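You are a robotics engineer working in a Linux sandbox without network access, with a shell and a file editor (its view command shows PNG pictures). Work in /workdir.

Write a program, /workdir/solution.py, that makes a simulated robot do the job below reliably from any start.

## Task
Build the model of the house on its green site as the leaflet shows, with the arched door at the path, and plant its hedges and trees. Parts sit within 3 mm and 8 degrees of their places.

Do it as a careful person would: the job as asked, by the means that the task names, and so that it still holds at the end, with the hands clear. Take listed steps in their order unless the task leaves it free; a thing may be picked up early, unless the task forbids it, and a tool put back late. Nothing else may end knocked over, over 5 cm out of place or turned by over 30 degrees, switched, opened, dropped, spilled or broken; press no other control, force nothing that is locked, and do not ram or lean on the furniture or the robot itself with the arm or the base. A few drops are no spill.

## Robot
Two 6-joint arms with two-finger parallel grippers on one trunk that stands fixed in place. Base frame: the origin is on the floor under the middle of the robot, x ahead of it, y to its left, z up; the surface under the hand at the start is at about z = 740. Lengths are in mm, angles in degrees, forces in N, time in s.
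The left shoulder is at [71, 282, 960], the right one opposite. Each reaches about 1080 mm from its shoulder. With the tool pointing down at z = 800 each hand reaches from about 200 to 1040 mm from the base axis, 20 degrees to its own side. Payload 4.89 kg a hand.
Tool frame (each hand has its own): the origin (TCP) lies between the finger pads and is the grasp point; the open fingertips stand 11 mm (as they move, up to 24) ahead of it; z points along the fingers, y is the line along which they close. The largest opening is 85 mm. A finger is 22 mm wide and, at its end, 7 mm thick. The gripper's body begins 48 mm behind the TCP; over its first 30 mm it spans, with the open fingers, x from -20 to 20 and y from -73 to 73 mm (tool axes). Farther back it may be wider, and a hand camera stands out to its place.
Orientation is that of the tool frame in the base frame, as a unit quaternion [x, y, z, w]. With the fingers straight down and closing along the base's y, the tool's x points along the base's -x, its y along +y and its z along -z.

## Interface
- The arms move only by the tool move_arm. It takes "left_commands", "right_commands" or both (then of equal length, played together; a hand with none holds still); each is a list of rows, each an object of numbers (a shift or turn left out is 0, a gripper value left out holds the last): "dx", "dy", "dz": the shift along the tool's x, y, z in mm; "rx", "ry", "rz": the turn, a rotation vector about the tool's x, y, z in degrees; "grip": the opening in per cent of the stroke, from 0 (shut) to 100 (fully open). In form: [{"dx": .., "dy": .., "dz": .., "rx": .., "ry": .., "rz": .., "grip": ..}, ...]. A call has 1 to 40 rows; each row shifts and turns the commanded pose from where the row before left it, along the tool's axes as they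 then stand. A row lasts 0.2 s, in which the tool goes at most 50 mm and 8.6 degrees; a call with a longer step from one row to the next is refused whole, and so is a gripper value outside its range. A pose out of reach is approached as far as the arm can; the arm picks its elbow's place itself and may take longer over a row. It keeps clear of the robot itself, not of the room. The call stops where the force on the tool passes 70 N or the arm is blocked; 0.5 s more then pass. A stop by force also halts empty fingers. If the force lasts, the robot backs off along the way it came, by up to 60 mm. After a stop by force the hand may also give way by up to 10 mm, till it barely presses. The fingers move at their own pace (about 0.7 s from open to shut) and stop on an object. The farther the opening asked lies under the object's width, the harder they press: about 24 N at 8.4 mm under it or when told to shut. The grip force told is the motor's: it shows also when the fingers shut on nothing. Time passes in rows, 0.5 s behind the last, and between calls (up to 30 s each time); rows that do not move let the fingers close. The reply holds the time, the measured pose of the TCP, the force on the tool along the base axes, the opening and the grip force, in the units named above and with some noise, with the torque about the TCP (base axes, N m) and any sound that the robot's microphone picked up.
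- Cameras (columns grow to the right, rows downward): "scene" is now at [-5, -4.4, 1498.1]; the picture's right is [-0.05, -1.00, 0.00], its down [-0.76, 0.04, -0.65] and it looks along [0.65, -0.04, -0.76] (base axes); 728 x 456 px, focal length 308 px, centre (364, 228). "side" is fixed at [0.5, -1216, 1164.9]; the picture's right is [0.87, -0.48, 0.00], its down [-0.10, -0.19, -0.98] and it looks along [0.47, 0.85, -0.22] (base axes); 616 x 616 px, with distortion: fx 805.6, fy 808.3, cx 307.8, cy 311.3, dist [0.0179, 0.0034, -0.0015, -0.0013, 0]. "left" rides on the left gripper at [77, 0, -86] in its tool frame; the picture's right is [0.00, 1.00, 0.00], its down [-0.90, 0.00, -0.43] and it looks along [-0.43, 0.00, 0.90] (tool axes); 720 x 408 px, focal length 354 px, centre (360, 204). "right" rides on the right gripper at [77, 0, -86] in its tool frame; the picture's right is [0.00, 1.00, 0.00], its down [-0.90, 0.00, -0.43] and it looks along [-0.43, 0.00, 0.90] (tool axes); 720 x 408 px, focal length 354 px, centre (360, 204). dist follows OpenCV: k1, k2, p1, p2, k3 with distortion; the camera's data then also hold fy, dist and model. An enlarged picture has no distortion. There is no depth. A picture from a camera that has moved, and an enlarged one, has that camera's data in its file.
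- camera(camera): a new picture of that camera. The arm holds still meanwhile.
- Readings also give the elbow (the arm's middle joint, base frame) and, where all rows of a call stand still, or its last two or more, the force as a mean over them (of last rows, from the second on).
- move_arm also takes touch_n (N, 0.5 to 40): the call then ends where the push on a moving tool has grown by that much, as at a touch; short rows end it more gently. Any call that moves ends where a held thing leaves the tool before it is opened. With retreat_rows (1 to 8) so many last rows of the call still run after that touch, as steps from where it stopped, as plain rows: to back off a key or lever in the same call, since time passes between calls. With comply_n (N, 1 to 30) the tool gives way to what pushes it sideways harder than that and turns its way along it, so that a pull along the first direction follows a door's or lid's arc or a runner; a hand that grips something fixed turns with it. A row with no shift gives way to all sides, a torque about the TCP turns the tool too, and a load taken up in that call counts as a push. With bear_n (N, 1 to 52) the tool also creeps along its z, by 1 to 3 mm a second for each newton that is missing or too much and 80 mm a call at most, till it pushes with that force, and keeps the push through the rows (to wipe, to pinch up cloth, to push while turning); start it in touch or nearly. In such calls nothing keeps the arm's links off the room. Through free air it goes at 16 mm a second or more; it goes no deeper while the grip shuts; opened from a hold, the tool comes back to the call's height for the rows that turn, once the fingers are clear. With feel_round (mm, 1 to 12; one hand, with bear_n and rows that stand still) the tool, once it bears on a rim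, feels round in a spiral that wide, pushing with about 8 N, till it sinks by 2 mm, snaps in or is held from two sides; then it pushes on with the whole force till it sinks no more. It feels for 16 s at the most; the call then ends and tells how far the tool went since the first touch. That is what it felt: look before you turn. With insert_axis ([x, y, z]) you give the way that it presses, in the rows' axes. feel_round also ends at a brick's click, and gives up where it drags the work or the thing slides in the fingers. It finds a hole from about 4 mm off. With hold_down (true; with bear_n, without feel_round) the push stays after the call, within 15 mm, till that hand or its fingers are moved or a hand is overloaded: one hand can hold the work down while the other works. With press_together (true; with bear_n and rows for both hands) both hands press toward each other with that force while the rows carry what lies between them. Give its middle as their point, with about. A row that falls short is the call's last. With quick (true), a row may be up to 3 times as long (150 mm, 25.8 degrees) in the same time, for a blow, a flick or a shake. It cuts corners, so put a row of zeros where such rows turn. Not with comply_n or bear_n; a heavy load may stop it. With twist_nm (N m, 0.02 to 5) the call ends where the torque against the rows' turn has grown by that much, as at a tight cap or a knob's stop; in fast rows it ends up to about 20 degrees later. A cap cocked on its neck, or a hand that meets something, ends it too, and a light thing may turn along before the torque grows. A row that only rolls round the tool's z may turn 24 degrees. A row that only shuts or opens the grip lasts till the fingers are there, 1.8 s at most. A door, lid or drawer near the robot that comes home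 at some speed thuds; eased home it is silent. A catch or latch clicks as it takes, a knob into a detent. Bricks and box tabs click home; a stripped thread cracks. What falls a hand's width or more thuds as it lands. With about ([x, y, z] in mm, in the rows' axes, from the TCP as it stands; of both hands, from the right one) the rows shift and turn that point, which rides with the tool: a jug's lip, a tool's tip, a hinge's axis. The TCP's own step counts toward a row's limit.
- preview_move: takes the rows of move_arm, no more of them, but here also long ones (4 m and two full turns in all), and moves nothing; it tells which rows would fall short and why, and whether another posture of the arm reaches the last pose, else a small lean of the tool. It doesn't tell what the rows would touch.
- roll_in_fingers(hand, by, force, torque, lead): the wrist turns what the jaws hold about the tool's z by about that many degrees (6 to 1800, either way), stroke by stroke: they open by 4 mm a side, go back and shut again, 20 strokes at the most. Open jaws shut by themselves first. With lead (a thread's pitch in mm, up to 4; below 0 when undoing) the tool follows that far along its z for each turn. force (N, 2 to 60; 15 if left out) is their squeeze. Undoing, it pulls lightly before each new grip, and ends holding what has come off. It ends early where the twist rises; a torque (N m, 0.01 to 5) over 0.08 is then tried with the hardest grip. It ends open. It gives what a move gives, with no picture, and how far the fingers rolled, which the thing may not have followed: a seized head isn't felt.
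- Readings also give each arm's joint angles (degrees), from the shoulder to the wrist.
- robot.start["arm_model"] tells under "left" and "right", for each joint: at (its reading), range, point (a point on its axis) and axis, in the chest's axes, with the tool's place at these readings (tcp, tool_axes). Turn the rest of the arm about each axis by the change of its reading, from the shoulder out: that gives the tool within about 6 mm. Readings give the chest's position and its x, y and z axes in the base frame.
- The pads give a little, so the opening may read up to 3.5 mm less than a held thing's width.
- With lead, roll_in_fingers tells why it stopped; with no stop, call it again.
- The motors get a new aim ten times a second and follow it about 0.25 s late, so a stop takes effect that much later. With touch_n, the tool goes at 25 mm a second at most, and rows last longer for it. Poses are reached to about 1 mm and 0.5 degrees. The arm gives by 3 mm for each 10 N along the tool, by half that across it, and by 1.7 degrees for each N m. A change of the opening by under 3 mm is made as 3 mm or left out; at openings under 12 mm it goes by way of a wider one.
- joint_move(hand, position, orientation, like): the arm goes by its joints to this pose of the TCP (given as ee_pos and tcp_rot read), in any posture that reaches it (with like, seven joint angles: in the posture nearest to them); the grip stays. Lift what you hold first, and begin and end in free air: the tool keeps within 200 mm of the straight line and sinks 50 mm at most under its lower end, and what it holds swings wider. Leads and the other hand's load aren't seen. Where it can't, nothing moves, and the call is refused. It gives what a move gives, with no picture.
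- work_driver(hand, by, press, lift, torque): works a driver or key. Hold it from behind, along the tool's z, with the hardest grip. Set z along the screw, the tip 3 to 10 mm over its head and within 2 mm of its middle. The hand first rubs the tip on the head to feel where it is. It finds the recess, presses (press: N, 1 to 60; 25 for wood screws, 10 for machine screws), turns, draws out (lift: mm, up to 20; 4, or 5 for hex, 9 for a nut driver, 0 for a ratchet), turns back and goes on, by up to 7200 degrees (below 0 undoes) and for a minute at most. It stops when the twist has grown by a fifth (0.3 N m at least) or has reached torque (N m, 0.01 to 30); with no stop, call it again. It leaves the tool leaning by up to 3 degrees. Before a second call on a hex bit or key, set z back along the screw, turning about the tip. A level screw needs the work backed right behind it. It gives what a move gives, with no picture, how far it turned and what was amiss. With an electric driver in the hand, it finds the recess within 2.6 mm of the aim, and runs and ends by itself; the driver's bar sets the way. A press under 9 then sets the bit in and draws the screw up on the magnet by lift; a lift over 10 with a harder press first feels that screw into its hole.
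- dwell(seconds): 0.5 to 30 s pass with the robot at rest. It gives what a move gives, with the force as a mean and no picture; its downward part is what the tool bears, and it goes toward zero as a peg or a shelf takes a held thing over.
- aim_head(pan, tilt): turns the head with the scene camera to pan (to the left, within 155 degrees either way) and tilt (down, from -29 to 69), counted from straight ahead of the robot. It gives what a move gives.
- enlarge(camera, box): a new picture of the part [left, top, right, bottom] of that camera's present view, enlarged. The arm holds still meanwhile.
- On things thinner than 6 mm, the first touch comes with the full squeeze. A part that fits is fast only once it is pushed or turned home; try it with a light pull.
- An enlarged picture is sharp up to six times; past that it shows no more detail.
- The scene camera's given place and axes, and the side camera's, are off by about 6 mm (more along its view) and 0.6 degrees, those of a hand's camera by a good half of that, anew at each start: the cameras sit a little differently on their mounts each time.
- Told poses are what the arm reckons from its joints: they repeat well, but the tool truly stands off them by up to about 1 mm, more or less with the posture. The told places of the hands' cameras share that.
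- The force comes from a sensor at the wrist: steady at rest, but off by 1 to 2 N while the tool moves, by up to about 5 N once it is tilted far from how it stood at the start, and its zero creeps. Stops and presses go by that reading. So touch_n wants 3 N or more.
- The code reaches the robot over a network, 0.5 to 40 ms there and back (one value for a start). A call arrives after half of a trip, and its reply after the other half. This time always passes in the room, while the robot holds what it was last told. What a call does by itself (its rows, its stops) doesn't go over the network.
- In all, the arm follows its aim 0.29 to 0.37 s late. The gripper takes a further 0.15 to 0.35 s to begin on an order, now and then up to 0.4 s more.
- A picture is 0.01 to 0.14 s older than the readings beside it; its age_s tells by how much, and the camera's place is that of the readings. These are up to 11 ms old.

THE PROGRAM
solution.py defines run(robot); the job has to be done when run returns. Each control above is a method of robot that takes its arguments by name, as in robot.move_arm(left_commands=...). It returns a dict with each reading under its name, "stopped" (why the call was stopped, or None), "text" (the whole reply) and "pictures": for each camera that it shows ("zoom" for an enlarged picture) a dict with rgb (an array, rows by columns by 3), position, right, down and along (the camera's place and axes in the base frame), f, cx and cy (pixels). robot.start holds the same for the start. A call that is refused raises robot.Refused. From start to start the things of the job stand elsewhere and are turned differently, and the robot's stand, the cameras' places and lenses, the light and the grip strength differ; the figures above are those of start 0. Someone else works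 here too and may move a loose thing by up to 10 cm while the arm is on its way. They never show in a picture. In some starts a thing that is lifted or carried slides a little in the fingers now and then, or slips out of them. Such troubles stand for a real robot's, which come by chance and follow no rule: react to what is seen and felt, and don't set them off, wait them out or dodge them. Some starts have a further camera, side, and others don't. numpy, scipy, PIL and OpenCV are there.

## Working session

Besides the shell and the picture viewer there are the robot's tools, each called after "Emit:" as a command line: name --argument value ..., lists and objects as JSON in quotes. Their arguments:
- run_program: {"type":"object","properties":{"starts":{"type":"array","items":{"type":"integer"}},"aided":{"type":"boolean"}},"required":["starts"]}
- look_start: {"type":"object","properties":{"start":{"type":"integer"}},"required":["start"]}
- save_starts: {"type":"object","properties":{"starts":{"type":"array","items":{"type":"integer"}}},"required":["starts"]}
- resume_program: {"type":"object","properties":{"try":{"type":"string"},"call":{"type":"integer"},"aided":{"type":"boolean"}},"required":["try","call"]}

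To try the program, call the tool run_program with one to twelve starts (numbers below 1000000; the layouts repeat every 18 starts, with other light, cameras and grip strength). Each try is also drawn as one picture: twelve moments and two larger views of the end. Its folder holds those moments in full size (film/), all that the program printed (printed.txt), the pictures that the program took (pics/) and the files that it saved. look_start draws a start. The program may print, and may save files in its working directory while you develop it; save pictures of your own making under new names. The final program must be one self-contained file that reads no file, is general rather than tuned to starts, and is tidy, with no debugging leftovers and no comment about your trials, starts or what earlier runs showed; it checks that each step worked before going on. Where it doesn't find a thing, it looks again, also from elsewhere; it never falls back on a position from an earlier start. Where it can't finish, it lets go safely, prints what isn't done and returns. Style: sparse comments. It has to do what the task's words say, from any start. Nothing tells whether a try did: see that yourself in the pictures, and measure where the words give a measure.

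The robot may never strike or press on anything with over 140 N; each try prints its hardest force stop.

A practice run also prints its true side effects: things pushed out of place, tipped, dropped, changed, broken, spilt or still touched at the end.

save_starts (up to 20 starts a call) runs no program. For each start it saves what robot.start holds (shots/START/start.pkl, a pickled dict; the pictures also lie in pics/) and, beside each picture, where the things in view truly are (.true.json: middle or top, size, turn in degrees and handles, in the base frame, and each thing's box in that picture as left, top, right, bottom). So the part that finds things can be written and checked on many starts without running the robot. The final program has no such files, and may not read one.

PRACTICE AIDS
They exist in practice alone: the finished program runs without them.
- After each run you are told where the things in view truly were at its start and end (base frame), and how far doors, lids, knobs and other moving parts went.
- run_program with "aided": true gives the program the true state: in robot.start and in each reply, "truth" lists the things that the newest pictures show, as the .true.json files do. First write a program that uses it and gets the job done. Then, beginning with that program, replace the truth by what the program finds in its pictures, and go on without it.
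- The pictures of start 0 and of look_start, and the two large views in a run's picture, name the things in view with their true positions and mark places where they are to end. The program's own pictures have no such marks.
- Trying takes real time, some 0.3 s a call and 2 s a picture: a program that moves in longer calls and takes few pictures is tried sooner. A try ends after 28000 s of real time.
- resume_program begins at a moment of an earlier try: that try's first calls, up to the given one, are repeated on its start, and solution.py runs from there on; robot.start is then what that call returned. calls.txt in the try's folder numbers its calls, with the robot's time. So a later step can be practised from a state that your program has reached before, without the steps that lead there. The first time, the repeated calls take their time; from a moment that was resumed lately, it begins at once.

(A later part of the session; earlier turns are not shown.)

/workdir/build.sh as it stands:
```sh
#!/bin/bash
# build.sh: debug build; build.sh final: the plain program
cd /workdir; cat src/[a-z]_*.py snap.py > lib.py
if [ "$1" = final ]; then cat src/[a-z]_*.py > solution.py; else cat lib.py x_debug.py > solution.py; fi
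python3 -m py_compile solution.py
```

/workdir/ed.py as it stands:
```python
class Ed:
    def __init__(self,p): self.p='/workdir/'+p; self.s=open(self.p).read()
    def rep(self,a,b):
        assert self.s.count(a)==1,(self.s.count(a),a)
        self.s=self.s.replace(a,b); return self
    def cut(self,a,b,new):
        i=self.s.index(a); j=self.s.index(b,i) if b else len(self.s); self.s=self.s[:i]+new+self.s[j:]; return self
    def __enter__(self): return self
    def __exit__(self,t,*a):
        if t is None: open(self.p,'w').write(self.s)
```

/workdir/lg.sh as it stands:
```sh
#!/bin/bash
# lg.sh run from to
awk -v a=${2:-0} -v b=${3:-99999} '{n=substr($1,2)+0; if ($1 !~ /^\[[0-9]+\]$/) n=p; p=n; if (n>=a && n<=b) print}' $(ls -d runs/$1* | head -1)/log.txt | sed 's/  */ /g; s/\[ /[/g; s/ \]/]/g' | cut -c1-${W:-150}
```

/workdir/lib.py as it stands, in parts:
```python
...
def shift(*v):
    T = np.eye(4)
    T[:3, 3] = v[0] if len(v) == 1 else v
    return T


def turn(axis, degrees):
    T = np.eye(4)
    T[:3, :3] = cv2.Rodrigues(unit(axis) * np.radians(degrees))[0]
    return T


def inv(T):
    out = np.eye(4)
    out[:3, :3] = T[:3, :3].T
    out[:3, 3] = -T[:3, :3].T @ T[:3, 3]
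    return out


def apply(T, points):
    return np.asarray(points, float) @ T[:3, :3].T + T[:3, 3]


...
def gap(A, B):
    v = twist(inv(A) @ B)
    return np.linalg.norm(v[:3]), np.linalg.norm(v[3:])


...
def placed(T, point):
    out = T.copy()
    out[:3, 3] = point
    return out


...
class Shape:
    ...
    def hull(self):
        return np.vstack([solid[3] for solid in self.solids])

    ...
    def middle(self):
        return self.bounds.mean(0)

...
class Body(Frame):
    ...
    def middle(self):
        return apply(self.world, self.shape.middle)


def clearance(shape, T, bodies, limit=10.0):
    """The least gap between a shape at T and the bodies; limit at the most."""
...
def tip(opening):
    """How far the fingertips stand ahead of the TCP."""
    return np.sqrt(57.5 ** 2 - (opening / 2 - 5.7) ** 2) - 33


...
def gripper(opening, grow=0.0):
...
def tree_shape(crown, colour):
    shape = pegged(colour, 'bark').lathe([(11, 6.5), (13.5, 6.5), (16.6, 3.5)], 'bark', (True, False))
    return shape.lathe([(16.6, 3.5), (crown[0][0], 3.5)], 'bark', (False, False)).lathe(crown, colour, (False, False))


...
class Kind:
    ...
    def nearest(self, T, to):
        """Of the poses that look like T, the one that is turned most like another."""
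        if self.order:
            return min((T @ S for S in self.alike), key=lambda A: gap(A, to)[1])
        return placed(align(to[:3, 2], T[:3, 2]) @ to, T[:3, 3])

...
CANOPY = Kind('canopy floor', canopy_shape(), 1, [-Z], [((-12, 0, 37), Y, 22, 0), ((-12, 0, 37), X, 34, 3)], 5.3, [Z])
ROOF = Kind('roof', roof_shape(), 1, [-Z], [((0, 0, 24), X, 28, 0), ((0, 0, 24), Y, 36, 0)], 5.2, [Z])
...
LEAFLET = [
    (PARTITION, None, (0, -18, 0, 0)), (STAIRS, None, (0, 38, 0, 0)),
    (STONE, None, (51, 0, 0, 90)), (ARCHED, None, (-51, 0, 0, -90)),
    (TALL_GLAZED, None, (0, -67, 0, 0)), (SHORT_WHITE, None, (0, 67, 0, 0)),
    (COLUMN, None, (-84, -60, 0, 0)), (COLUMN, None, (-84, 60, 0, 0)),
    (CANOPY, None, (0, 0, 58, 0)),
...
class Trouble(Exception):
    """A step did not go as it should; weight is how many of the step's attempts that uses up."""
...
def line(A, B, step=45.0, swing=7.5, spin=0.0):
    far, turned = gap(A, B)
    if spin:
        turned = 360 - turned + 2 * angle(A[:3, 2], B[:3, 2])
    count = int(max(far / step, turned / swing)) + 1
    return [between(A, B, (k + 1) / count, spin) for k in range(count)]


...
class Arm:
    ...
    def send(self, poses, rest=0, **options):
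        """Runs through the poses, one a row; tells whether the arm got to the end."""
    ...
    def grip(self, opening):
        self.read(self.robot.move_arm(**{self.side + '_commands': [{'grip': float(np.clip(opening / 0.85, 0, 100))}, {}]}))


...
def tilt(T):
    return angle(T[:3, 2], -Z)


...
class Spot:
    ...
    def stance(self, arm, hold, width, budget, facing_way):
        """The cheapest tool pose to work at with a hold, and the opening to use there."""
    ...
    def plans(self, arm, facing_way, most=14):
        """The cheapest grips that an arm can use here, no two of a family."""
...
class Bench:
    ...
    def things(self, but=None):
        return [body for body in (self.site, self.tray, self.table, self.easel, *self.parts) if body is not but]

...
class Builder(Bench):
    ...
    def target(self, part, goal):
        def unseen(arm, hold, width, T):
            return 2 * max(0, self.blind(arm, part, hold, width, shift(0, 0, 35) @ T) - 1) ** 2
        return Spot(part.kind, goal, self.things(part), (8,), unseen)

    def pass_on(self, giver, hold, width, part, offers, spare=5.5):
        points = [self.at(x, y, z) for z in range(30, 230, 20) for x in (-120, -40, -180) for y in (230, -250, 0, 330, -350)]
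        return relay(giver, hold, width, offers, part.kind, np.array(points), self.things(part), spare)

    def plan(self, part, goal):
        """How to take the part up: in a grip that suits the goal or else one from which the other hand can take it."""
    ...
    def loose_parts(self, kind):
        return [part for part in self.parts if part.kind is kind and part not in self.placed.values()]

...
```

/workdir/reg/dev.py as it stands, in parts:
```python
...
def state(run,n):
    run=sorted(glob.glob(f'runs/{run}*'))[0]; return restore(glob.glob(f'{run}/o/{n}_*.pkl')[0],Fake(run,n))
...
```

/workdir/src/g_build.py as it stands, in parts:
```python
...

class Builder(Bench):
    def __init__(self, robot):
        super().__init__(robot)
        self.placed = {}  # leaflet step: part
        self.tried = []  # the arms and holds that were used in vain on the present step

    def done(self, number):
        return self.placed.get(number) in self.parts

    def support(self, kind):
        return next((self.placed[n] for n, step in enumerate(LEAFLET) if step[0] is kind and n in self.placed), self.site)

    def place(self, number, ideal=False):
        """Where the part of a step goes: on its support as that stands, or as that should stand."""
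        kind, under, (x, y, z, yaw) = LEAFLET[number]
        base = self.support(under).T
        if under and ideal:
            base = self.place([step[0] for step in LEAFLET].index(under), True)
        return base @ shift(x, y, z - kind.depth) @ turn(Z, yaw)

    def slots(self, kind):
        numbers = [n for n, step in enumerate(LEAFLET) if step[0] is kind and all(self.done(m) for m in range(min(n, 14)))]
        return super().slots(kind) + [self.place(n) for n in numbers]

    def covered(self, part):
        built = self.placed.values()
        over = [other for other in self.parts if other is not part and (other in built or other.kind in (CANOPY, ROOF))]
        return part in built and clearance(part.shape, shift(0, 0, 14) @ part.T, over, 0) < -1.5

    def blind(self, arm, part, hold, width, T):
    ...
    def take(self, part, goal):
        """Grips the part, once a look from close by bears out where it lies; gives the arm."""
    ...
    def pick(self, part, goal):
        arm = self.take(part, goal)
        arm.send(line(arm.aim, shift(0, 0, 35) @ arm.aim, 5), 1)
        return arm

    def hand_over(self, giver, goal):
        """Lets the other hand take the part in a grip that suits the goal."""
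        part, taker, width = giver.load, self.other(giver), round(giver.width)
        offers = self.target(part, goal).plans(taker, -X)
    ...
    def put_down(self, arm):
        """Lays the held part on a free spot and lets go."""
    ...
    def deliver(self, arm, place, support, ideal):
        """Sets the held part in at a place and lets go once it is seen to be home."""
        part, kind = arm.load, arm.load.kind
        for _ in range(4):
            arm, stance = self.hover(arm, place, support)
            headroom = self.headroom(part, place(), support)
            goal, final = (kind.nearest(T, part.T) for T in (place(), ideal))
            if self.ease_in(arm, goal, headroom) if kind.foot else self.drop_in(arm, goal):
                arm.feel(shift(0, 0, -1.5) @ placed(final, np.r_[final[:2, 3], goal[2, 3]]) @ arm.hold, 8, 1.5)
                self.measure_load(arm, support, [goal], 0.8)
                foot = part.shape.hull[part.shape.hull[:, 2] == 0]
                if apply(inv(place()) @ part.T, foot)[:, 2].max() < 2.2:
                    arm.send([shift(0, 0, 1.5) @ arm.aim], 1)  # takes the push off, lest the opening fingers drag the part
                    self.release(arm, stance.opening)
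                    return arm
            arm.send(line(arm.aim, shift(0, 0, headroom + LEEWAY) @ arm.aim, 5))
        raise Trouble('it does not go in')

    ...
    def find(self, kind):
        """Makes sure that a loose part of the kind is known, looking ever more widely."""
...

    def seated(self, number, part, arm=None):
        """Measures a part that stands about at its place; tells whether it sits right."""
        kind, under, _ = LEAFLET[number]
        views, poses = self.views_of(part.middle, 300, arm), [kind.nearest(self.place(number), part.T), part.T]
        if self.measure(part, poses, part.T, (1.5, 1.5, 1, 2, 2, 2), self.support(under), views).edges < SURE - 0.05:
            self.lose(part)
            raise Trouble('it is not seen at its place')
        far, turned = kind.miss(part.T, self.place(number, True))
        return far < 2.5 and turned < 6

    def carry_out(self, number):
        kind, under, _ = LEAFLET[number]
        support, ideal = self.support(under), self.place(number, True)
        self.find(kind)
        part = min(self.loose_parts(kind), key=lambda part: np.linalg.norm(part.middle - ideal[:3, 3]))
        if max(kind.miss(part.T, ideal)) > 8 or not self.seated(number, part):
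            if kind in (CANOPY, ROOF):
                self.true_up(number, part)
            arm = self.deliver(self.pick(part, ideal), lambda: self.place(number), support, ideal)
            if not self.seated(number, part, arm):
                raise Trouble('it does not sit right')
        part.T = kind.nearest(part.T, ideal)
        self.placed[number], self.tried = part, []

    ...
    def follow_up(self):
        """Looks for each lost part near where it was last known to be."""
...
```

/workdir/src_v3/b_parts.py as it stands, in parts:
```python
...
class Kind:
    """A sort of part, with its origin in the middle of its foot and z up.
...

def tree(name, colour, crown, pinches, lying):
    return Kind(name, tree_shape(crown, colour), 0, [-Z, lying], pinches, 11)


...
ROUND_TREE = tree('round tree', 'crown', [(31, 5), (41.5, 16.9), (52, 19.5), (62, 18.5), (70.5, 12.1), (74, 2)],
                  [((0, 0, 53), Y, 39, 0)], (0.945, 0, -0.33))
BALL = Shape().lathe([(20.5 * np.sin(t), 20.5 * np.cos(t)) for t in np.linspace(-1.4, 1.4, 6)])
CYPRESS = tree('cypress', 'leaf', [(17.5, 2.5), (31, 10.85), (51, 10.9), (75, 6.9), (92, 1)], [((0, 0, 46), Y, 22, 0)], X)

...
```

```bash
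cd /workdir && python3 - <<'E'
from ed import Ed
with Ed('src/g_build.py') as e:
    e.rep('''    def covered(self, part):
        built = self.placed.values()
        over = [other for other in self.parts if other is not part and (other in built or other.kind in (CANOPY, ROOF))]
        return part in built and clearance(part.shape, shift(0, 0, 14) @ part.T, over, 0) < -1.5
''','''    def over(self, part):
        raised = shift(0, 0, 14) @ part.T
        return [other for other in self.parts if other is not part and clearance(part.shape, raised, [other], 0) < -1.5]

    def covered(self, part):
        built = self.placed.values()
        return part in built and any(other in built or other.kind in (CANOPY, ROOF) for other in self.over(part))
''')
    e.rep('''        arm = self.take(part, goal)
        arm.send(line(arm.aim, shift(0, 0, 35) @ arm.aim, 5), 1)
''','''        arm = self.take(part, goal)
        for slot in self.slots(part.kind):
            T = placed(part.kind.nearest(slot, part.T), np.r_[slot[:2, 3], part.T[2, 3]]) @ arm.hold
            if gap(part.T, slot)[0] < 5 < gap(T, arm.aim)[1] < 35 and clearance(gripper(round(arm.width)), T, self.things(part), 1) >= 1:
                arm.send(line(arm.aim, T, 2, 2), 1, touch_n=14)  # drawn out aslant, it would wedge in its socket
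        arm.send(line(arm.aim, shift(0, 0, 35) @ arm.aim, 5), 1)
''')
    e.rep('''                foot = part.shape.hull[part.shape.hull[:, 2] == 0]
                if apply(inv(place()) @ part.T, foot)[:, 2].max() < 2.2:
''','''                if proud(part, place()) < 2.2:
''')
    e.rep('''    def seated(self, number, part, arm=None):''','''    def seated(self, number, part, arm=None, within=2.5):''')
    e.rep('''        return far < 2.5 and turned < 6
''','''        return far < within and turned < 6 and proud(part, self.place(number)) < 3.5

    def clear_off(self, part):
        """Lays aside what stands on a floor or roof that has to be set again."""
        for other in sorted(self.over(part), key=lambda other: -other.middle[2]):
            if any(step[:2] == (other.kind, part.kind) for step in LEAFLET):
                self.put_down(self.pick(other, other.T))
                self.follow_up()
''')
    e.rep('''        self.find(kind)
        part = min(''','''        self.find(kind)
        if under and self.tried and not self.seated(step_of(under), support, within=3.2):
            del self.placed[step_of(under)]
            raise Trouble('what it stands on has been shifted')
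        part = min(''')
    e.rep('''            if kind in (CANOPY, ROOF):
                self.true_up''','''            if kind in (CANOPY, ROOF):
                self.clear_off(part)
                self.true_up''')
    e.rep('''self.place([step[0] for step in LEAFLET].index(under), True)''','''self.place(step_of(under), True)''')
    e.rep('''        return next((self.placed[n] for n, step in enumerate(LEAFLET) if step[0] is kind and n in self.placed), self.site)
''','''        return self.placed.get(kind and step_of(kind), self.site)
''')
    e.rep('''class Builder(Bench):''','''def step_of(kind):
    return [step[0] for step in LEAFLET].index(kind)


def proud(part, place):
    """By how much the highest corner of the part's foot stands over its place."""
    return apply(inv(place) @ part.T, part.shape.hull[part.shape.hull[:, 2] == 0])[:, 2].max()


class Builder(Bench):''')
E
./build.sh; cat h0.txt h1.txt | wc -l; grep -h -v "\[([0-3], " h0.txt h1.txt; ls runs/031_start502/o | grep step | tail -12
```

```text
16
025 21 255 column was 89 range 15 35s -> [(11, 90)]
548_step.pkl
579_step.pkl
605_step.pkl
699_step.pkl
72_step.pkl
733_step.pkl
767_step.pkl
801_step.pkl
835_step.pkl
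869_step.pkl
904_step.pkl
98_step.pkl
```

```bash
cd /workdir && echo /workdir/runs/031_start502/o/699_step.pkl > resume.txt && echo 14 > stop.txt
```

```text
(no output)
```

Emit:
resume_program --try "031_start502" --call 699 --aided true

```text
start 502: the program ran to its end; ended at 1552 s after 176 calls; force stops 0; side effects: none; picture: runs/032_start502/film.png
truly, at the start (base frame, mm): arched wall middle [763.0, 192.0, 788.0], turned -90.0 degrees; stone wall middle [720.0, 192.0, 788.0], turned -90.0 degrees; long slatted wall middle [677.0, 192.0, 782.0], turned -90.0 degrees; long slatted wall middle [634.0, 192.0, 782.0], turned -90.0 degrees; short white wall middle [763.0, 334.0, 788.0], turned -90.0 degrees; tall glazed wall middle [720.0, 334.0, 788.0], turned -90.0 degrees; short slatted wall middle [677.0, 334.0, 782.0], turned -90.0 degrees; low glazed wall middle [634.0, 334.0, 782.0], turned -90.0 degrees; partition middle [591.0, 334.0, 784.0], turned -90.0 degrees; staircase middle [509.0, 173.0, 779.0], turned 115.0 degrees; porch column middle [515.0, 356.0, 790.0], turned -90.0 degrees; porch column middle [515.0, 304.0, 790.0], turned -90.0 degrees; canopy floor middle [694.0, -317.0, 777.0], turned 11.0 degrees; flat roof middle [530.0, -322.0, 768.0], turned -90.0 degrees; chimney middle [568.0, 258.0, 774.0], turned 139.0 degrees; hedge middle [473.0, 98.0, 764.0], turned -62.0 degrees
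truly, at the end (base frame, mm): arched wall middle [649.0, -50.0, 799.0], turned -90.0 degrees; stone wall middle [751.0, -50.0, 799.0], turned 90.0 degrees; long slatted wall middle [751.0, -49.0, 862.0], turned 90.0 degrees; long slatted wall middle [649.0, -49.0, 862.0], turned 90.0 degrees; short white wall middle [700.0, 17.0, 799.0], turned 180.0 degrees; tall glazed wall middle [700.0, -117.0, 799.0], turned 0.0 degrees; short slatted wall middle [700.0, 18.0, 862.0], turned 180.0 degrees; low glazed wall middle [700.0, -116.0, 862.0], turned 0.0 degrees; partition middle [700.0, -68.0, 795.0], turned 0.0 degrees; staircase middle [700.0, -12.0, 795.0], turned -90.0 degrees; porch column middle [616.0, 10.0, 797.0], turned -105.0 degrees; porch column middle [616.0, -110.0, 797.0], turned -64.0 degrees; canopy floor middle [682.0, -49.0, 852.0], turned -90.0 degrees; flat roof middle [699.0, -50.0, 900.0], turned -90.0 degrees; chimney middle [727.0, -5.0, 913.0], turned -90.0 degrees; hedge middle [473.0, 98.0, 764.0], turned -62.0 degrees
chimney: what it stands on has been shifted
roof: it is not where it was
roof: a wall under it leans
Traceback (most recent call last):
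  File "solution.py", line 2482, in run
    B = restore(name, Tap(robot)); B.assemble()
                                   ~~~~~~~~~~^^
  File "solution.py", line 2298, in assemble
    self.carry_out(todo[0])
    ~~~~~~~~~~~~~~^^^^^^^^^
  File "solution.py", line 2447, in co
    if os.path.exists('/workdir/stop.txt') and number >= int(open('/workdir/stop.txt').read()): log('DONE', number); raise SystemError
                                                                                                                     ^^^^^^^^^^^^^^^^^
SystemError

286s real, cpu 107, 875 calls, placed 15
```

```bash
cd /workdir && W=170 ./lg.sh 032_start502 | grep -vE "send|grip |in hand" | head -70; echo /workdir/runs/031_start502/o/605_step.pkl > resume.txt
```

```text
[699] STEP 14 chimney
[702] measure 0.94/0.90 3 [0. 0.4 112.6 2. -0.1 0.9] [0. 0.9 52.7 -0. 0.1 -0.] [-0.4 0.4 -0.7 2.]
[702] TROUBLE what it stands on has been shifted
[705] SURVEY 1s missing []
[705] STEP 13 roof
[708] measure 0.96/0.97 3 [0. 0.8 52.4 0. 0.1 -0.1] [-0.3 0.5 -0.8 0.]
[711] measure 0.94/0.90 3 [0.1 0.4 112.6 2. -0.1 0.9] [0. 0.9 52.7 -0. 0.1 -0.] [-0.3 0.4 -0.7 2.]
[711] plan 1s right 11.2 [0. 0. 19.] w18 stance 2.1 t3 o28
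[715] TROUBLE it is not where it was
[724] HUNT 30s chimney missing 1
[727] SURVEY 10s missing ['chimney']
[727] STEP 13 roof
[730] measure 0.96/0.97 3 [0. 0.8 52.4 0. 0.1 -0.] [-0.3 0.5 -0.8 0.]
[733] measure 0.90/0.85 3 [0. 0.4 112.5 2. -0.1 0.9] [0. 0.9 52.7 -0. 0.1 -0.] [-0.3 0.4 -0.7 2.]
[736] measure 0.86/0.64 3 [50.8 0.2 60.8 -0.1 0.3 89.6] [0.1 0.8 52.4 0. 0.1 -0.] [-0.5 -0.1 -1. 0.]
[736] askew 9 0.2
[736] measure 0.93/0.29 3 [-50.8 1.1 60.7 -0.1 -0.2 90.] [0.1 0.8 52.5 0. 0.1 -0.] [-0.3 0.7 -1. 0.]
[736] askew 10 0.2
[736] measure 0.95/0.76 3 [0.6 -64.2 61.9 8.1 -0.2 0.1] [0.1 0.8 52.4 0. 0.1 -0.] [-0.9 1.7 -0.1 6.]
[736] askew 11 8.1
[736] measure 0.69/0.76 3 [-0.5 68.1 59.9 7.6 -0. 0.9] [0.1 0.8 52.4 0. 0.1 -0.] [-0.8 0.2 -2. 8.]
[736] askew 12 7.7
[736] plan 0s right 12.5 [0. 0. 17.] w28 stance 0.1 t2 o38
[740] inspect 1s [0.6 0.4 112.2 2. -0.2 0.9] [0.2 0.5 -1. 2.]
[740] plan 0s right 12.1 [0. 0. 17.] w28 stance -0.3 t2 o38
[750] PUT DOWN
[750] TROUBLE a wall under it leans
[761] HUNT 12s roof missing 0 (array([-9.1, -270.2, -5.5]), 0, array([-0.8, 0.5, -0.3, 0.]))
[764] SURVEY 7s missing []
[764] STEP 13 roof
[767] measure 0.96/0.96 3 [0.1 0.8 52.7 -0. -0. -0.1] [-0.3 0.5 -0.6 0.]
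[767] plan 0s right 10.0 [-3.6 0. 15.5] w18 stance 0.6 t6 o28
[771] inspect 1s [17.3 -223.5 -5.1 -4.4 -10.9 -1.1] [-5.5 2.9 8.6 0.]
[771] plan 0s right 9.2 [-3.6 0. 15.5] w18 stance -0.1 t6 o28
[781] PUT DOWN
[791] HUNT 6s chimney missing 0 (array([-101.5, -209.7, 0.2]), 0, array([-0.2, 1.1, -0.5, 0.]))
[794] measure 0.97/0.75 3 [50.6 0.7 61.1 -0.2 -0. 89.9] [0.1 0.8 52.7 -0. -0. -0.1] [-0.8 0.3 -0.7 0.]
[794] askew 9 0.1
[794] measure 0.93/0.46 3 [-50.8 1. 60.8 -0.2 -0.1 90.1] [0.1 0.8 52.7 -0. -0. -0.1] [-0.3 0.7 -0.9 0.]
[794] askew 10 0.2
[794] measure 0.94/0.83 3 [0.3 -65.5 61.8 6.8 -0.1 -0.2] [0.1 0.8 52.7 -0. -0. -0.1] [-1.2 1. -0.2 7.]
[794] askew 11 6.8
[794] measure 0.96/0.78 3 [0.3 67.4 61. 5.6 -0. -0.1] [0.1 0.8 52.7 -0. -0. -0.1] [-0.1 0.4 -0.8 7.]
[794] askew 12 5.6
[803] STRAIGHTEN 11
[808] measure 0.98/0.76 3 [50.7 0.5 61. -0.1 -0. 89.9] [0.2 0.8 52.7 -0. -0. -0.1] [-0.7 0.2 -0.7 0.]
[808] askew 9 0.1
[808] measure 0.94/0.45 3 [-50.8 1.1 60.8 -0.1 -0. 90.] [0.2 0.8 52.7 -0. -0. -0.1] [-0.3 0.8 -0.9 0.]
[808] askew 10 0.0
[808] measure 0.96/0.88 3 [0.3 -66.2 61.6 -0.3 0. -0.2] [0.2 0.9 52.7 -0. -0. -0.1] [-1.1 0.5 -0.1 0.]
[808] askew 11 0.3
[808] measure 0.94/0.78 3 [-0.1 68. 61.1 6.2 -0. -0.2] [0.2 0.9 52.7 -0. -0. -0.1] [-0.5 0.7 -0.8 7.]
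[808] askew 12 6.2
[817] STRAIGHTEN 12
[822] measure 0.97/0.76 3 [50.7 1.5 61.1 -0. -0.2 90.] [0.1 1.6 52.7 0. -0. -0.2] [-0.7 1.1 -0.7 0.]
[822] askew 9 0.1
[822] measure 0.94/0.45 3 [-50.9 1.7 60.8 -0. -0. 90.] [0.1 1.6 52.7 -0. -0. -0.2] [-0.3 1.4 -0.9 0.]
[822] askew 10 0.0
[822] measure 0.96/0.88 3 [0.2 -65. 61.6 0.3 0. -0.3] [0.1 1.6 52.7 -0. -0. -0.2] [-1.3 1.5 -0.1 0.]
[822] askew 11 0.3
[822] measure 0.93/0.75 3 [0.5 68.5 60.9 -0.3 0. -0.4] [0.1 1.6 52.7 -0. -0. -0.2] [-0.8 0.3 -0.8 0.]
[822] askew 12 0.3
[822] plan 0s right 12.8 [0. 0. 17.] w28 stance 1.1 t0 o38
[826] inspect 1s [-10.9 -268.5 -21.9 0. -0.2 -1.] [-0.7 1.2 -0.2 0.]
[826] plan 0s right 11.4 [0. 0. 17.] w28 stance -0.3 t0 o38
[836] measure 0.95/0.73 3 [0.2 1.9 142.7 0.3 0.1 -0.6] [-0.1 1.7 53.5 0.3 -0.3 -0.] [-0.1 1.5 -0.6 0.]
[842] measure 0.95/0.75 3 [0.6 0.5 109.9 -0. -0.1 -0.1] [0.1 1.6 52.7 -0.1 -0. -0.2] [-0.8 1.1 -0.3 0.]
[848] measure 0.95/0.79 3 [0.4 0.5 109.9 0. -0. -0.1] [0.1 1.6 52.7 -0. 0. -0.1] [0. 1.1 -0.4 0.]
[848] DONE 13 [0.6 0.1]
[848] STEP 14 chimney
```

Emit:
resume_program --try "031_start502" --call 605 --aided true

```text
start 502: the program ran to its end; ended at 1150 s after 30 calls; force stops 0; side effects: none; picture: runs/033_start502/film.png
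truly, at the start (base frame, mm): arched wall middle [763.0, 192.0, 788.0], turned -90.0 degrees; stone wall middle [720.0, 192.0, 788.0], turned -90.0 degrees; long slatted wall middle [677.0, 192.0, 782.0], turned -90.0 degrees; long slatted wall middle [634.0, 192.0, 782.0], turned -90.0 degrees; short white wall middle [763.0, 334.0, 788.0], turned -90.0 degrees; tall glazed wall middle [720.0, 334.0, 788.0], turned -90.0 degrees; short slatted wall middle [677.0, 334.0, 782.0], turned -90.0 degrees; low glazed wall middle [634.0, 334.0, 782.0], turned -90.0 degrees; partition middle [591.0, 334.0, 784.0], turned -90.0 degrees; staircase middle [509.0, 173.0, 779.0], turned 115.0 degrees; porch column middle [515.0, 356.0, 790.0], turned -90.0 degrees; porch column middle [515.0, 304.0, 790.0], turned -90.0 degrees; canopy floor middle [694.0, -317.0, 777.0], turned 11.0 degrees; flat roof middle [530.0, -322.0, 768.0], turned -90.0 degrees; chimney middle [568.0, 258.0, 774.0], turned 139.0 degrees; hedge middle [473.0, 98.0, 764.0], turned -62.0 degrees
truly, at the end (base frame, mm): arched wall middle [649.0, -50.0, 799.0], turned -90.0 degrees; stone wall middle [751.0, -50.0, 799.0], turned 90.0 degrees; long slatted wall middle [751.0, -50.0, 862.0], turned 90.0 degrees; long slatted wall middle [649.0, -50.0, 862.0], turned 90.0 degrees; short white wall middle [700.0, 17.0, 799.0], turned 180.0 degrees; tall glazed wall middle [700.0, -117.0, 799.0], turned 0.0 degrees; short slatted wall middle [700.0, 17.0, 862.0], turned 180.0 degrees; low glazed wall middle [700.0, -117.0, 862.0], turned 0.0 degrees; partition middle [700.0, -68.0, 795.0], turned 0.0 degrees; staircase middle [700.0, -12.0, 795.0], turned -90.0 degrees; porch column middle [616.0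, 10.0, 797.0], turned -105.0 degrees; porch column middle [616.0, -110.0, 797.0], turned -64.0 degrees; canopy floor middle [682.0, -50.0, 852.0], turned -90.0 degrees; flat roof middle [700.0, -51.0, 900.0], turned -90.0 degrees; chimney middle [727.0, -5.0, 913.0], turned -90.0 degrees; hedge middle [473.0, 98.0, 764.0], turned -62.0 degrees
Traceback (most recent call last):
  File "solution.py", line 2482, in run
    B = restore(name, Tap(robot)); B.assemble()
                                   ~~~~~~~~~~^^
  File "solution.py", line 2298, in assemble
    self.carry_out(todo[0])
    ~~~~~~~~~~~~~~^^^^^^^^^
  File "solution.py", line 2447, in co
    if os.path.exists('/workdir/stop.txt') and number >= int(open('/workdir/stop.txt').read()): log('DONE', number); raise SystemError
                                                                                                                     ^^^^^^^^^^^^^^^^^
SystemError

36s real, cpu 8, 635 calls, placed 15
```

```bash
cd /workdir && python3 - <<'E'
from ed import Ed
with Ed('src/g_build.py') as e:
    e.rep('''        kind, under, (x, y, z, yaw) = LEAFLET[number]
        base = self.support(under).T
        if under and ideal:
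            base = self.place(step_of(under), True)
        return base @ shift(x, y, z - kind.depth) @ turn(Z, yaw)

    def slots(self, kind):
        numbers = [n for n, step in enumerate(LEAFLET) if step[0] is kind and all(self.done(m) for m in range(min(n, 14)))]
        return super().slots(kind) + [self.place(n) for n in numbers]
''','''        under = LEAFLET[number][1]
        return (self.place(step_of(under), True) if under and ideal else self.support(under).T) @ socket(number)

    def slots(self, kind):
        numbers = [n for n, step in enumerate(LEAFLET) if step[0] is kind]
        on_site = [self.place(n) for n in numbers if not LEAFLET[n][1] and all(self.done(m) for m in range(min(n, 14)))]
        return super().slots(kind) + on_site + [part.T @ socket(n) for n in numbers for part in self.parts if part.kind is LEAFLET[n][1]]
''')
    e.rep('''def proud(part, place):''','''def socket(number):
    """The place of a step's part on its support."""
    kind, _, (x, y, z, yaw) = LEAFLET[number]
    return shift(x, y, z - kind.depth) @ turn(Z, yaw)


def proud(part, place):''')
E
./build.sh; echo /workdir/runs/031_start506/o/767_step.pkl > resume.txt; echo 17 > stop.txt; cat h0.txt h1.txt | wc -l; grep -h -v "\[([0-3], " h0.txt h1.txt
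```

```text
87
025 21 255 column was 89 range 15 35s -> [(11, 90)]
031 505 96 partition was 17 range 132 75s -> [(124, 83)]
031 506 387 long slatted wall was 9 range 90 15s -> [(89, 0)]
031 506 778 round tree was 76 range 1 9s -> []
031 506 822 round tree was 76 range 1 9s -> []
027_start34 556 ERR IndexError('list index out of range')
031 501 454 long slatted wall was 1 range 10 14s -> [(13, 1)]
031 506 443 long slatted wall was 12 range 7 15s -> [(5, 0)]
031 506 767 round tree was 76 range 1 9s -> []
```

Emit:
resume_program --try "031_start506" --call 767 --aided true

```text
start 506: the program ran to its end; ended at 2243 s after 169 calls; force stops 0; side effects: hm tree1 is still touched; picture: runs/034_start506/film.png
truly, at the start (base frame, mm): arched wall middle [763.0, 142.0, 788.0], turned -90.0 degrees; stone wall middle [720.0, 142.0, 788.0], turned -90.0 degrees; long slatted wall middle [677.0, 142.0, 782.0], turned -90.0 degrees; long slatted wall middle [634.0, 142.0, 782.0], turned -90.0 degrees; short white wall middle [763.0, 284.0, 788.0], turned -90.0 degrees; tall glazed wall middle [720.0, 284.0, 788.0], turned -90.0 degrees; short slatted wall middle [677.0, 284.0, 782.0], turned -90.0 degrees; low glazed wall middle [634.0, 284.0, 782.0], turned -90.0 degrees; partition middle [591.0, 284.0, 784.0], turned -90.0 degrees; staircase middle [511.0, 135.0, 779.0], turned -13.0 degrees; porch column middle [515.0, 306.0, 790.0], turned -90.0 degrees; porch column middle [515.0, 254.0, 790.0], turned -90.0 degrees; canopy floor middle [703.0, -372.0, 777.0], turned -90.0 degrees; flat roof middle [518.0, -392.0, 768.0], turned -176.0 degrees; chimney middle [587.0, 211.0, 774.0], turned 40.0 degrees; hedge middle [471.0, -31.0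, 764.0], turned 95.0 degrees
truly, at the end (base frame, mm): arched wall middle [649.0, -100.0, 799.0], turned -90.0 degrees; stone wall middle [751.0, -100.0, 799.0], turned 90.0 degrees; long slatted wall middle [648.0, -101.0, 862.0], turned 90.0 degrees; long slatted wall middle [751.0, -101.0, 862.0], turned -90.0 degrees; short white wall middle [700.0, -33.0, 799.0], turned 0.0 degrees; tall glazed wall middle [700.0, -167.0, 799.0], turned 0.0 degrees; short slatted wall middle [700.0, -34.0, 862.0], turned 0.0 degrees; low glazed wall middle [700.0, -168.0, 862.0], turned 0.0 degrees; partition middle [700.0, -118.0, 795.0], turned 180.0 degrees; staircase middle [700.0, -62.0, 795.0], turned -90.0 degrees; porch column middle [616.0, -40.0, 797.0], turned -90.0 degrees; porch column middle [616.0, -160.0, 797.0], turned -90.0 degrees; canopy floor middle [681.0, -101.0, 852.0], turned -90.0 degrees; flat roof middle [700.0, -100.0, 900.0], turned -90.0 degrees; chimney middle [728.0, -54.0, 913.0], turned 90.0 degrees; hedge middle [471.0, -31.0, 764.0], turned 95.0 degrees
round tree: there is no room to grip it
round tree: there is no room to grip it
round tree: there is no room to grip it
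round tree: there is no room to grip it
round tree: there is no room to grip it
round tree: there is no room to grip it
round tree: there is no room to grip it
round tree: it sits badly in the fingers
round tree: it sits badly in the fingers
^^^^
  File "solution.py", line 2264, in carry_out
    arm = self.deliver(self.pick(part, ideal), lambda: self.place(number), support, ideal)
  File "solution.py", line 2169, in deliver
    arm, stance = self.hover(arm, place, support)
                  ~~~~~~~~~~^^^^^^^^^^^^^^^^^^^^^
  File "solution.py", line 2150, in hover
    arm, facing_way, shown = self.hand_over(arm, place()), -X, False
                             ~~~~~~~~~~~~~~^^^^^^^^^^^^^^
  File "solution.py", line 2062, in hand_over
    raise Trouble('it sits badly in the fingers')
<run_path>.Trouble: it sits badly in the fingers

859s real, cpu 594, 936 calls, placed 17
```

```bash
cd /workdir && W=170 ./lg.sh 034_start506 | grep -vE "grip |SURVEY|STEP|STAND" | grep -vE "send . [0-9]+ miss.*w 85" | head -120 | cut -c1-165
```

```text
[767] plan 10s None
[767] WAY OUT 23s [-0. -78.] [-0. -126.] [-0. -48.] [0. 30.]
[769] send r 14 miss [-1.3 0.7 -0.5] [-0. 0.1 -0.2] F [-0.5 -1.3 -0.6] T [21 -6 -1] w 0.0 
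[770] send r 11 4 miss [0.3 0.3 6.3] [0. 0.1 0.3] F [0.5 -1.3 0.4] T [13 10 2] w 0.0 STOP the force on the tool changed by as much as was asked; the 
[771] send r 32 miss [-0.1 -0.1 -35.6] [0. -0.1 -0.] F [-3. -0.9 8.5] T [18 6 2] w 0.0 STOP None[1.8 60.9 50.4 96.3 89.6 1.4]
[772] send r 6 miss [-0.1 -0.1 -3.9] [-0. 0.1 0.] F [0.4 -1.2 -1.2] T [18 9 -2] w 0.0 
[773] send r 10 20 miss [0.1 0.2 -4.] [-0. 0.1 0.] F [-0.2 -1.1 -0.6] T [16 0 -2] w 0.0 
[774] send r 14 miss [0.3 -0.1 -3.5] [-0.1 0.2 -0.4] F [-1.1 0.5 0.2] T [-5 -15 -5] w 0.0 
[783] HUNT 33s round tree missing 0 (array([117.9, -81.8, -5.4]), 125, '')
[786] plan 10s None
[786] WAY OUT 33s [-0. -48.] [-0. -78.] [-0. -126.] [0. 48.]
[788] send r 17 miss [-1. 0.9 -0.7] [-0.1 0.1 0.4] F [-0.9 -1.8 -0.6] T [26 -11 -3] w 0.0 
[789] send r 11 4 miss [0.3 -1.1 -0.9] [-0.1 0.1 -0.2] F [0.3 -1.2 0.5] T [17 2 0] w 0.0 
[790] send r 6 miss [-0.4 -0.8 -0.9] [-0.1 0.1 -0.2] F [-0.8 -1.3 -0.6] T [18 -8 -2] w 0.0 
[791] send r 10 20 miss [-0.2 -0.7 -1.] [-0.1 0.1 -0.2] F [-0.2 -0.8 -0.7] T [11 -3 0] w 0.0 
[792] send r 14 miss [-1.2 0. -1.] [-0.2 -0. -0.1] F [-1. -0.2 0.1] T [4 -12 -5] w 0.0 
[801] HUNT 32s round tree missing 0 (array([120.6, -60. , -19.9]), 74, '')
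[804] plan 11s None
[804] WAY OUT 19s [-0. -126.] [-0. -78.] [-0. -48.] [-0. -30.]
[806] send r 17 miss [0.5 -0.6 -0.1] [0. -0.2 0.] F [-0.6 -1.3 -0.5] T [20 -7 -3] w 0.0 
[807] send r 11 4 miss [0.5 -0.6 6.6] [0. -0.2 0.] F [-0.3 -1.5 0.6] T [20 -3 -1] w 0.0 STOP the force on the tool changed by as much as was asked; the 
[808] send r 48 miss [0.1 20.6 -34.9] [0.4 -0.2 0.1] F [0.2 3.6 7.] T [26 5 2] w 0.0 STOP None[0.1 60.2 51.7 97.3 89.6 0.]
[809] send r 7 miss [-0.4 -2.4 -3.9] [-0.5 0.6 -0.1] F [0.3 -1.1 -0.8] T [16 6 -4] w 0.0 
[810] send r 11 20 miss [0.7 -1.4 -3.5] [-0.5 0.6 -0.1] F [0.2 -1.7 -0.9] T [24 6 -5] w 0.0 
[811] send r 14 miss [2. 0.3 -0.3] [-0.3 0.4 -0.] F [-1.5 0.3 -0.9] T [7 -20 -11] w 0.0 
[820] HUNT 33s round tree missing 0 (array([118.4, -76.8, -5.4]), 125, '')
[823] plan 10s None
[823] WAY OUT 29s [-0. -48.] [-0. -78.] [-0. -126.] [0. 48.]
[825] send r 17 miss [0.6 -0.1 0.2] [0.2 -0.1 -0.] F [-0.3 -1.3 -1.1] T [17 0 1] w 0.0 
[826] send r 11 4 miss [0.6 -0.1 0.5] [0.1 0.1 -0.] F [-0.7 -1.4 -0.1] T [20 -12 -3] w 0.0 
[827] send r 7 miss [0.3 0.5 0.7] [-0.3 -0.1 0.] F [-0.7 -1.1 -2.1] T [15 -2 -3] w 0.0 
[828] send r 10 20 miss [0.4 -0.3 0.5] [-0.3 -0.1 0.] F [-0.3 -1.2 -1.4] T [15 2 -4] w 0.0 
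[829] send r 14 miss [-0.2 0.7 1.1] [-0.2 -0. -0.1] F [-2.3 -0.4 -0.9] T [18 -30 -13] w 0.0 
[838] HUNT 31s round tree missing 0 (array([122.8, -53.6, -19.1]), 77, '')
[841] plan 10s None
[841] WAY OUT 28s [-0. -126.] [-0. -78.] [-0. -48.] [-15. 26.]
[843] send r 17 miss [-0.4 0.6 -0.2] [0.2 0.1 -0.] F [0. -1. -0.8] T [16 1 -1] w 0.0 
[844] send r 11 4 miss [0.7 -0.2 7.1] [0.2 0.1 0.1] F [0. -1.4 0.4] T [22 3 -2] w 0.0 STOP the force on the tool changed by as much as was asked; the 
[845] send r 48 miss [0.9 20.8 -35.2] [0. -0.4 0.1] F [-0.7 4.3 6.7] T [15 -5 1] w 0.0 STOP None[-1.4 58.9 54.8 100.7 82.7 27.6]
[846] send r 6 miss [-0.5 -2. -3.3] [0. 0. 0.] F [-0.6 -1. -1.1] T [17 -7 -4] w 0.0 
[847] send r 11 20 miss [-0.8 -2. -4.] [0. 0. 0.] F [-1.1 -0.8 -1.1] T [13 -14 -3] w 0.0 
[848] send r 17 miss [0.3 0.5 -1.3] [-0.4 0.1 -0.1] F [-1.5 -0.1 -0.7] T [11 -20 -9] w 0.0 
[857] HUNT 28s round tree missing 0 (array([121.2, -94.7, 1.5]), 162, '')
[860] plan 11s None
[860] WAY OUT 35s [-0. -18.] [-0. -30.] [-0. -48.] [-0. -78.]
[862] send r 13 miss [-0.8 1. 0.4] [0.1 0.1 0.1] F [-0.4 -1. -1.3] T [12 -5 2] w 0.0 
[863] send r 11 4 miss [0.4 0.5 6.3] [0.1 0. 0.2] F [-1. 0.1 0.] T [-1 -18 5] w 0.0 STOP the force on the tool changed by as much as was asked; the 
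[864] send r 12 miss [0.8 -0.5 1.8] [0. -0.2 -0.1] F [0.4 0. 6.7] T [5 -10 2] w 0.0 
[865] send r 6 miss [-1.3 -0.2 -4.] [-0. 0.2 0.1] F [-0.6 -0.7 -1.7] T [9 -7 2] w 0.0 
[866] send r 11 20 miss [-1.1 0. -4.7] [-0. 0.2 0.1] F [-1.6 -0.9 -1.2] T [10 -22 2] w 0.0 
[867] send r 13 miss [-1.2 0.5 -3.] [-0.1 0.3 -0.1] F [-1.4 0.1 -0.9] T [8 -20 -8] w 0.0 
[876] HUNT 35s round tree missing 0 (array([125.5, -100.5, 1.3]), 162, '')
[879] plan 11s None
[879] WAY OUT 29s [-0. -30.] [-9. -15.6] [-0. -48.] [-0. -18.]
[881] send r 16 miss [-0. -0. -0.1] [-0.2 -0.1 -0.1] F [-1.1 -0.6 -2.2] T [9 -14 4] w 0.0 
[882] send r 11 4 miss [0.6 -0.2 15.2] [-0.2 -0.2 -0.1] F [-1. -0.8 -1.2] T [10 -18 5] w 0.0 STOP the force on the tool changed by as much as was asked; the 
[883] send r 15 miss [0.8 -0.5 -2.2] [-0. -0.2 0.] F [0.3 -2.4 6.] T [9 -18 3] w 0.0 
[884] send r 6 miss [-1.3 0.7 -4.5] [0.1 0.5 0.5] F [-0.8 -1.2 -1.5] T [17 -11 -1] w 0.0 
[885] send r 11 20 miss [-1.2 0.7 -4.6] [0.1 0.5 0.5] F [-0.6 -0.6 -2.] T [7 -8 0] w 0.0 
[886] send r 13 miss [1.6 -2.1 -4.] [0.5 0.1 0.3] F [-2. 0.3 -0.8] T [8 -29 -13] w 0.0 
[895] HUNT 33s round tree missing 0 (array([121.9, -113.8, 1.6]), 161, '')
[898] plan 10s right 11.1 [-2.6 0. 62.7] w39 stance 2.0 t13 o49
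[902] inspect 1s [129.6 -123.1 36.5 -157.1 -42.1 10.6] 
[902] plan 10s right 10.5 [-2.6 0. 62.7] w39 stance 1.5 t13 o49
[904] send r 3 miss [0.3 -0. -0.1] [-0.1 0.1 0.2] F [-1. -1.1 -1.3] T [21 -16 1] w 49.2 
[905] send r 15 6 miss [-0.9 -0.3 -0.4] [-0.1 0.1 -0.2] F [-1.3 -0.2 -1.3] T [8 -21 0] w 49.2 
[906] send r 1 miss [-0.8 -0.3 -0.6] [-0.1 0.1 -0.2] F [-1.5 -0.1 -1.1] T [7 -24 -1] w 49.2 
[908] send r 8 miss [-0.7 -0.2 -0.3] [0.2 0.1 -0.2] F [-1.3 -0.6 -1.5] T [14 -19 -4] w 38.4 
[908] TROUBLE it sits badly in the fingers
[909] send r 12 miss [-0.4 -0. -0.1] [0.2 0.1 0.] F [-1.5 0.3 -1.1] T [1 -22 -1] w 38.4 
[910] send r 26 4 miss [-0.8 0.1 44.5] [0.1 0. 0.] F [-1.5 -0.7 0.3] T [13 -24 0] w 38.4 STOP the force on the tool changed by as much as was asked; the 
[912] send r 8 miss [-0.2 -0.4 -0.3] [0. 0. 0.] F [-1. -0.4 -1.3] T [12 -16 -1] w 54.1 
[912] PUT DOWN
[913] send r 11 20 miss [0.3 0. -0.5] [-0.1 0. -0.] F [-1.2 -0.5 -1.9] T [12 -20 -3] w 54.1 
[914] send r 14 miss [-0.4 1.9 -0.1] [-0.2 -0. -0.1] F [-1.3 1. -1.1] T [0 -21 -10] w 54.1 
[923] HUNT 27s round tree missing 0 (array([46.8, -208.1, 13.6]), 161, '')
[926] plan 16s right 7.6 [3.6 0. 66.5] w39 stance 0.4 t4 o49
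[930] inspect 1s [55.1 -217.2 48.9 -138.3 -82.1 5.] 
[930] plan 16s right 7.0 [3.6 0. 66.5] w39 stance -0.2 t4 o49
[932] send r 3 miss [-0.2 0. -0.5] [0. -0.2 -0.1] F [-0.7 -1.1 -2.6] T [20 -11 -1] w 49.2 
[933] send r 15 6 miss [-0.1 -0.1 -0.1] [0. -0.2 -0.1] F [-1.1 -0.5 -1.1] T [7 -17 2] w 49.2 
[934] send r 1 miss [-0.1 -0.2 -0.2] [0. -0.2 -0.1] F [-1. -0.8 -1.3] T [12 -16 2] w 49.2 
[936] send r 8 miss [0. -0.6 -0.1] [-0.1 0. -0.1] F [-0.6 -1. -2.] T [16 -8 2] w 38.0 
[936] TROUBLE it sits badly in the fingers
[936] Traceback (most recent call last):
 File "solution.py", line 2486, in run
 B = restore(name, Tap(robot)); B.assemble()
 ~~~~~~~~~~^^
 File "solution.py", line 2302, in assemble
 self.carry_out(todo[0])
 ~~~~~~~~~~~~~~^^^^^^^^^
 File "solution.py", line 2448, in co
 try: _co(self, number)
 ~~~^^^^^^^^^^^^^^
 File "solution.py", line 2264, in carry_out
 arm = self.deliver(self.pick(part, ideal), lambda: self.place(number), support, ideal)
 File "solution.py", line 2169, in deliver
 arm, stance = self.hover(arm, place, support)
 ~~~~~~~~~~^^^^^^^^^^^^^^^^^^^^^
 File "solution.py", line 2150, in hover
 arm, facing_way, shown = self.hand_over(arm, place()), -X, False
 ~~~~~~~~~~~~~~^^^^^^^^^^^^^^
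 File "solution.py", line 2062, in hand_over
 raise Trouble('it sits badly in the fingers')
<run_path>.Trouble: it sits badly in the fingers
```

```bash
cd /workdir && python3 - <<'E'
from ed import Ed
with Ed('src/b_parts.py') as e:
    e.rep('''    return Kind(name, tree_shape(crown, colour), 0, [-Z, lying], pinches, 11)''','''    return Kind(name, tree_shape(crown, colour), 0, [-Z, lying], [pinch, ((0, 0, 12.3), Y, 13, 12)], 11)''')
    e.rep("def tree(name, colour, crown, pinches, lying):","def tree(name, colour, crown, pinch, lying):")
    e.rep("[((0, 0, 53), Y, 39, 0)], (0.945","((0, 0, 53), Y, 39, 0), (0.945")
    e.rep("[((0, 0, 46), Y, 22, 0)], X)","((0, 0, 46), Y, 22, 0), X)")
E
./build.sh; ls runs/034_start506/o | grep step; cat > t28.py <<'E'
from dev import *
for run,n in (('031_start506',767),('034_start506',898),('034_start506',926),('034_start506',786)):
    b=state(run,n); p=b.loose_parts(ROUND_TREE)[0]
    t=time.time(); pl=b.plan(p,b.place(17,True))
    print(pl and (pl.arm.side,pl.cost,pl.grip.width,apply(pl.grip.T,Z*tip(pl.grip.width)),tilt(pl.stance.T),pl.stance.opening),time.time()-t)
    if pl:
        offers=b.target(p,b.place(17,True)).plans(b.other(pl.arm),-X)
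        print('  relay',bool(b.pass_on(pl.arm,pl.grip.T,pl.grip.width,p,offers)))
E
python3 t28.py
```

```text
767_step.pkl
786_step.pkl
804_step.pkl
823_step.pkl
841_step.pkl
860_step.pkl
879_step.pkl
898_step.pkl
926_step.pkl
None 13.116314888000488
('right', np.float64(11.11509859025807), 39, array([-2.59,  0.  , 62.66]), np.float64(13.168384780971323), 49) 18.51071262359619
  relay False
('right', np.float64(7.554146751244001), 39, array([ 3.62,  0.  , 66.52]), np.float64(4.025764245374464), 49) 27.125368356704712
  relay False
('right', np.float64(33.521133321087795), 13, array([-13.52,   0.  ,   8.68]), np.float64(50.44845909007457), 23) 14.171142101287842
  relay False
```

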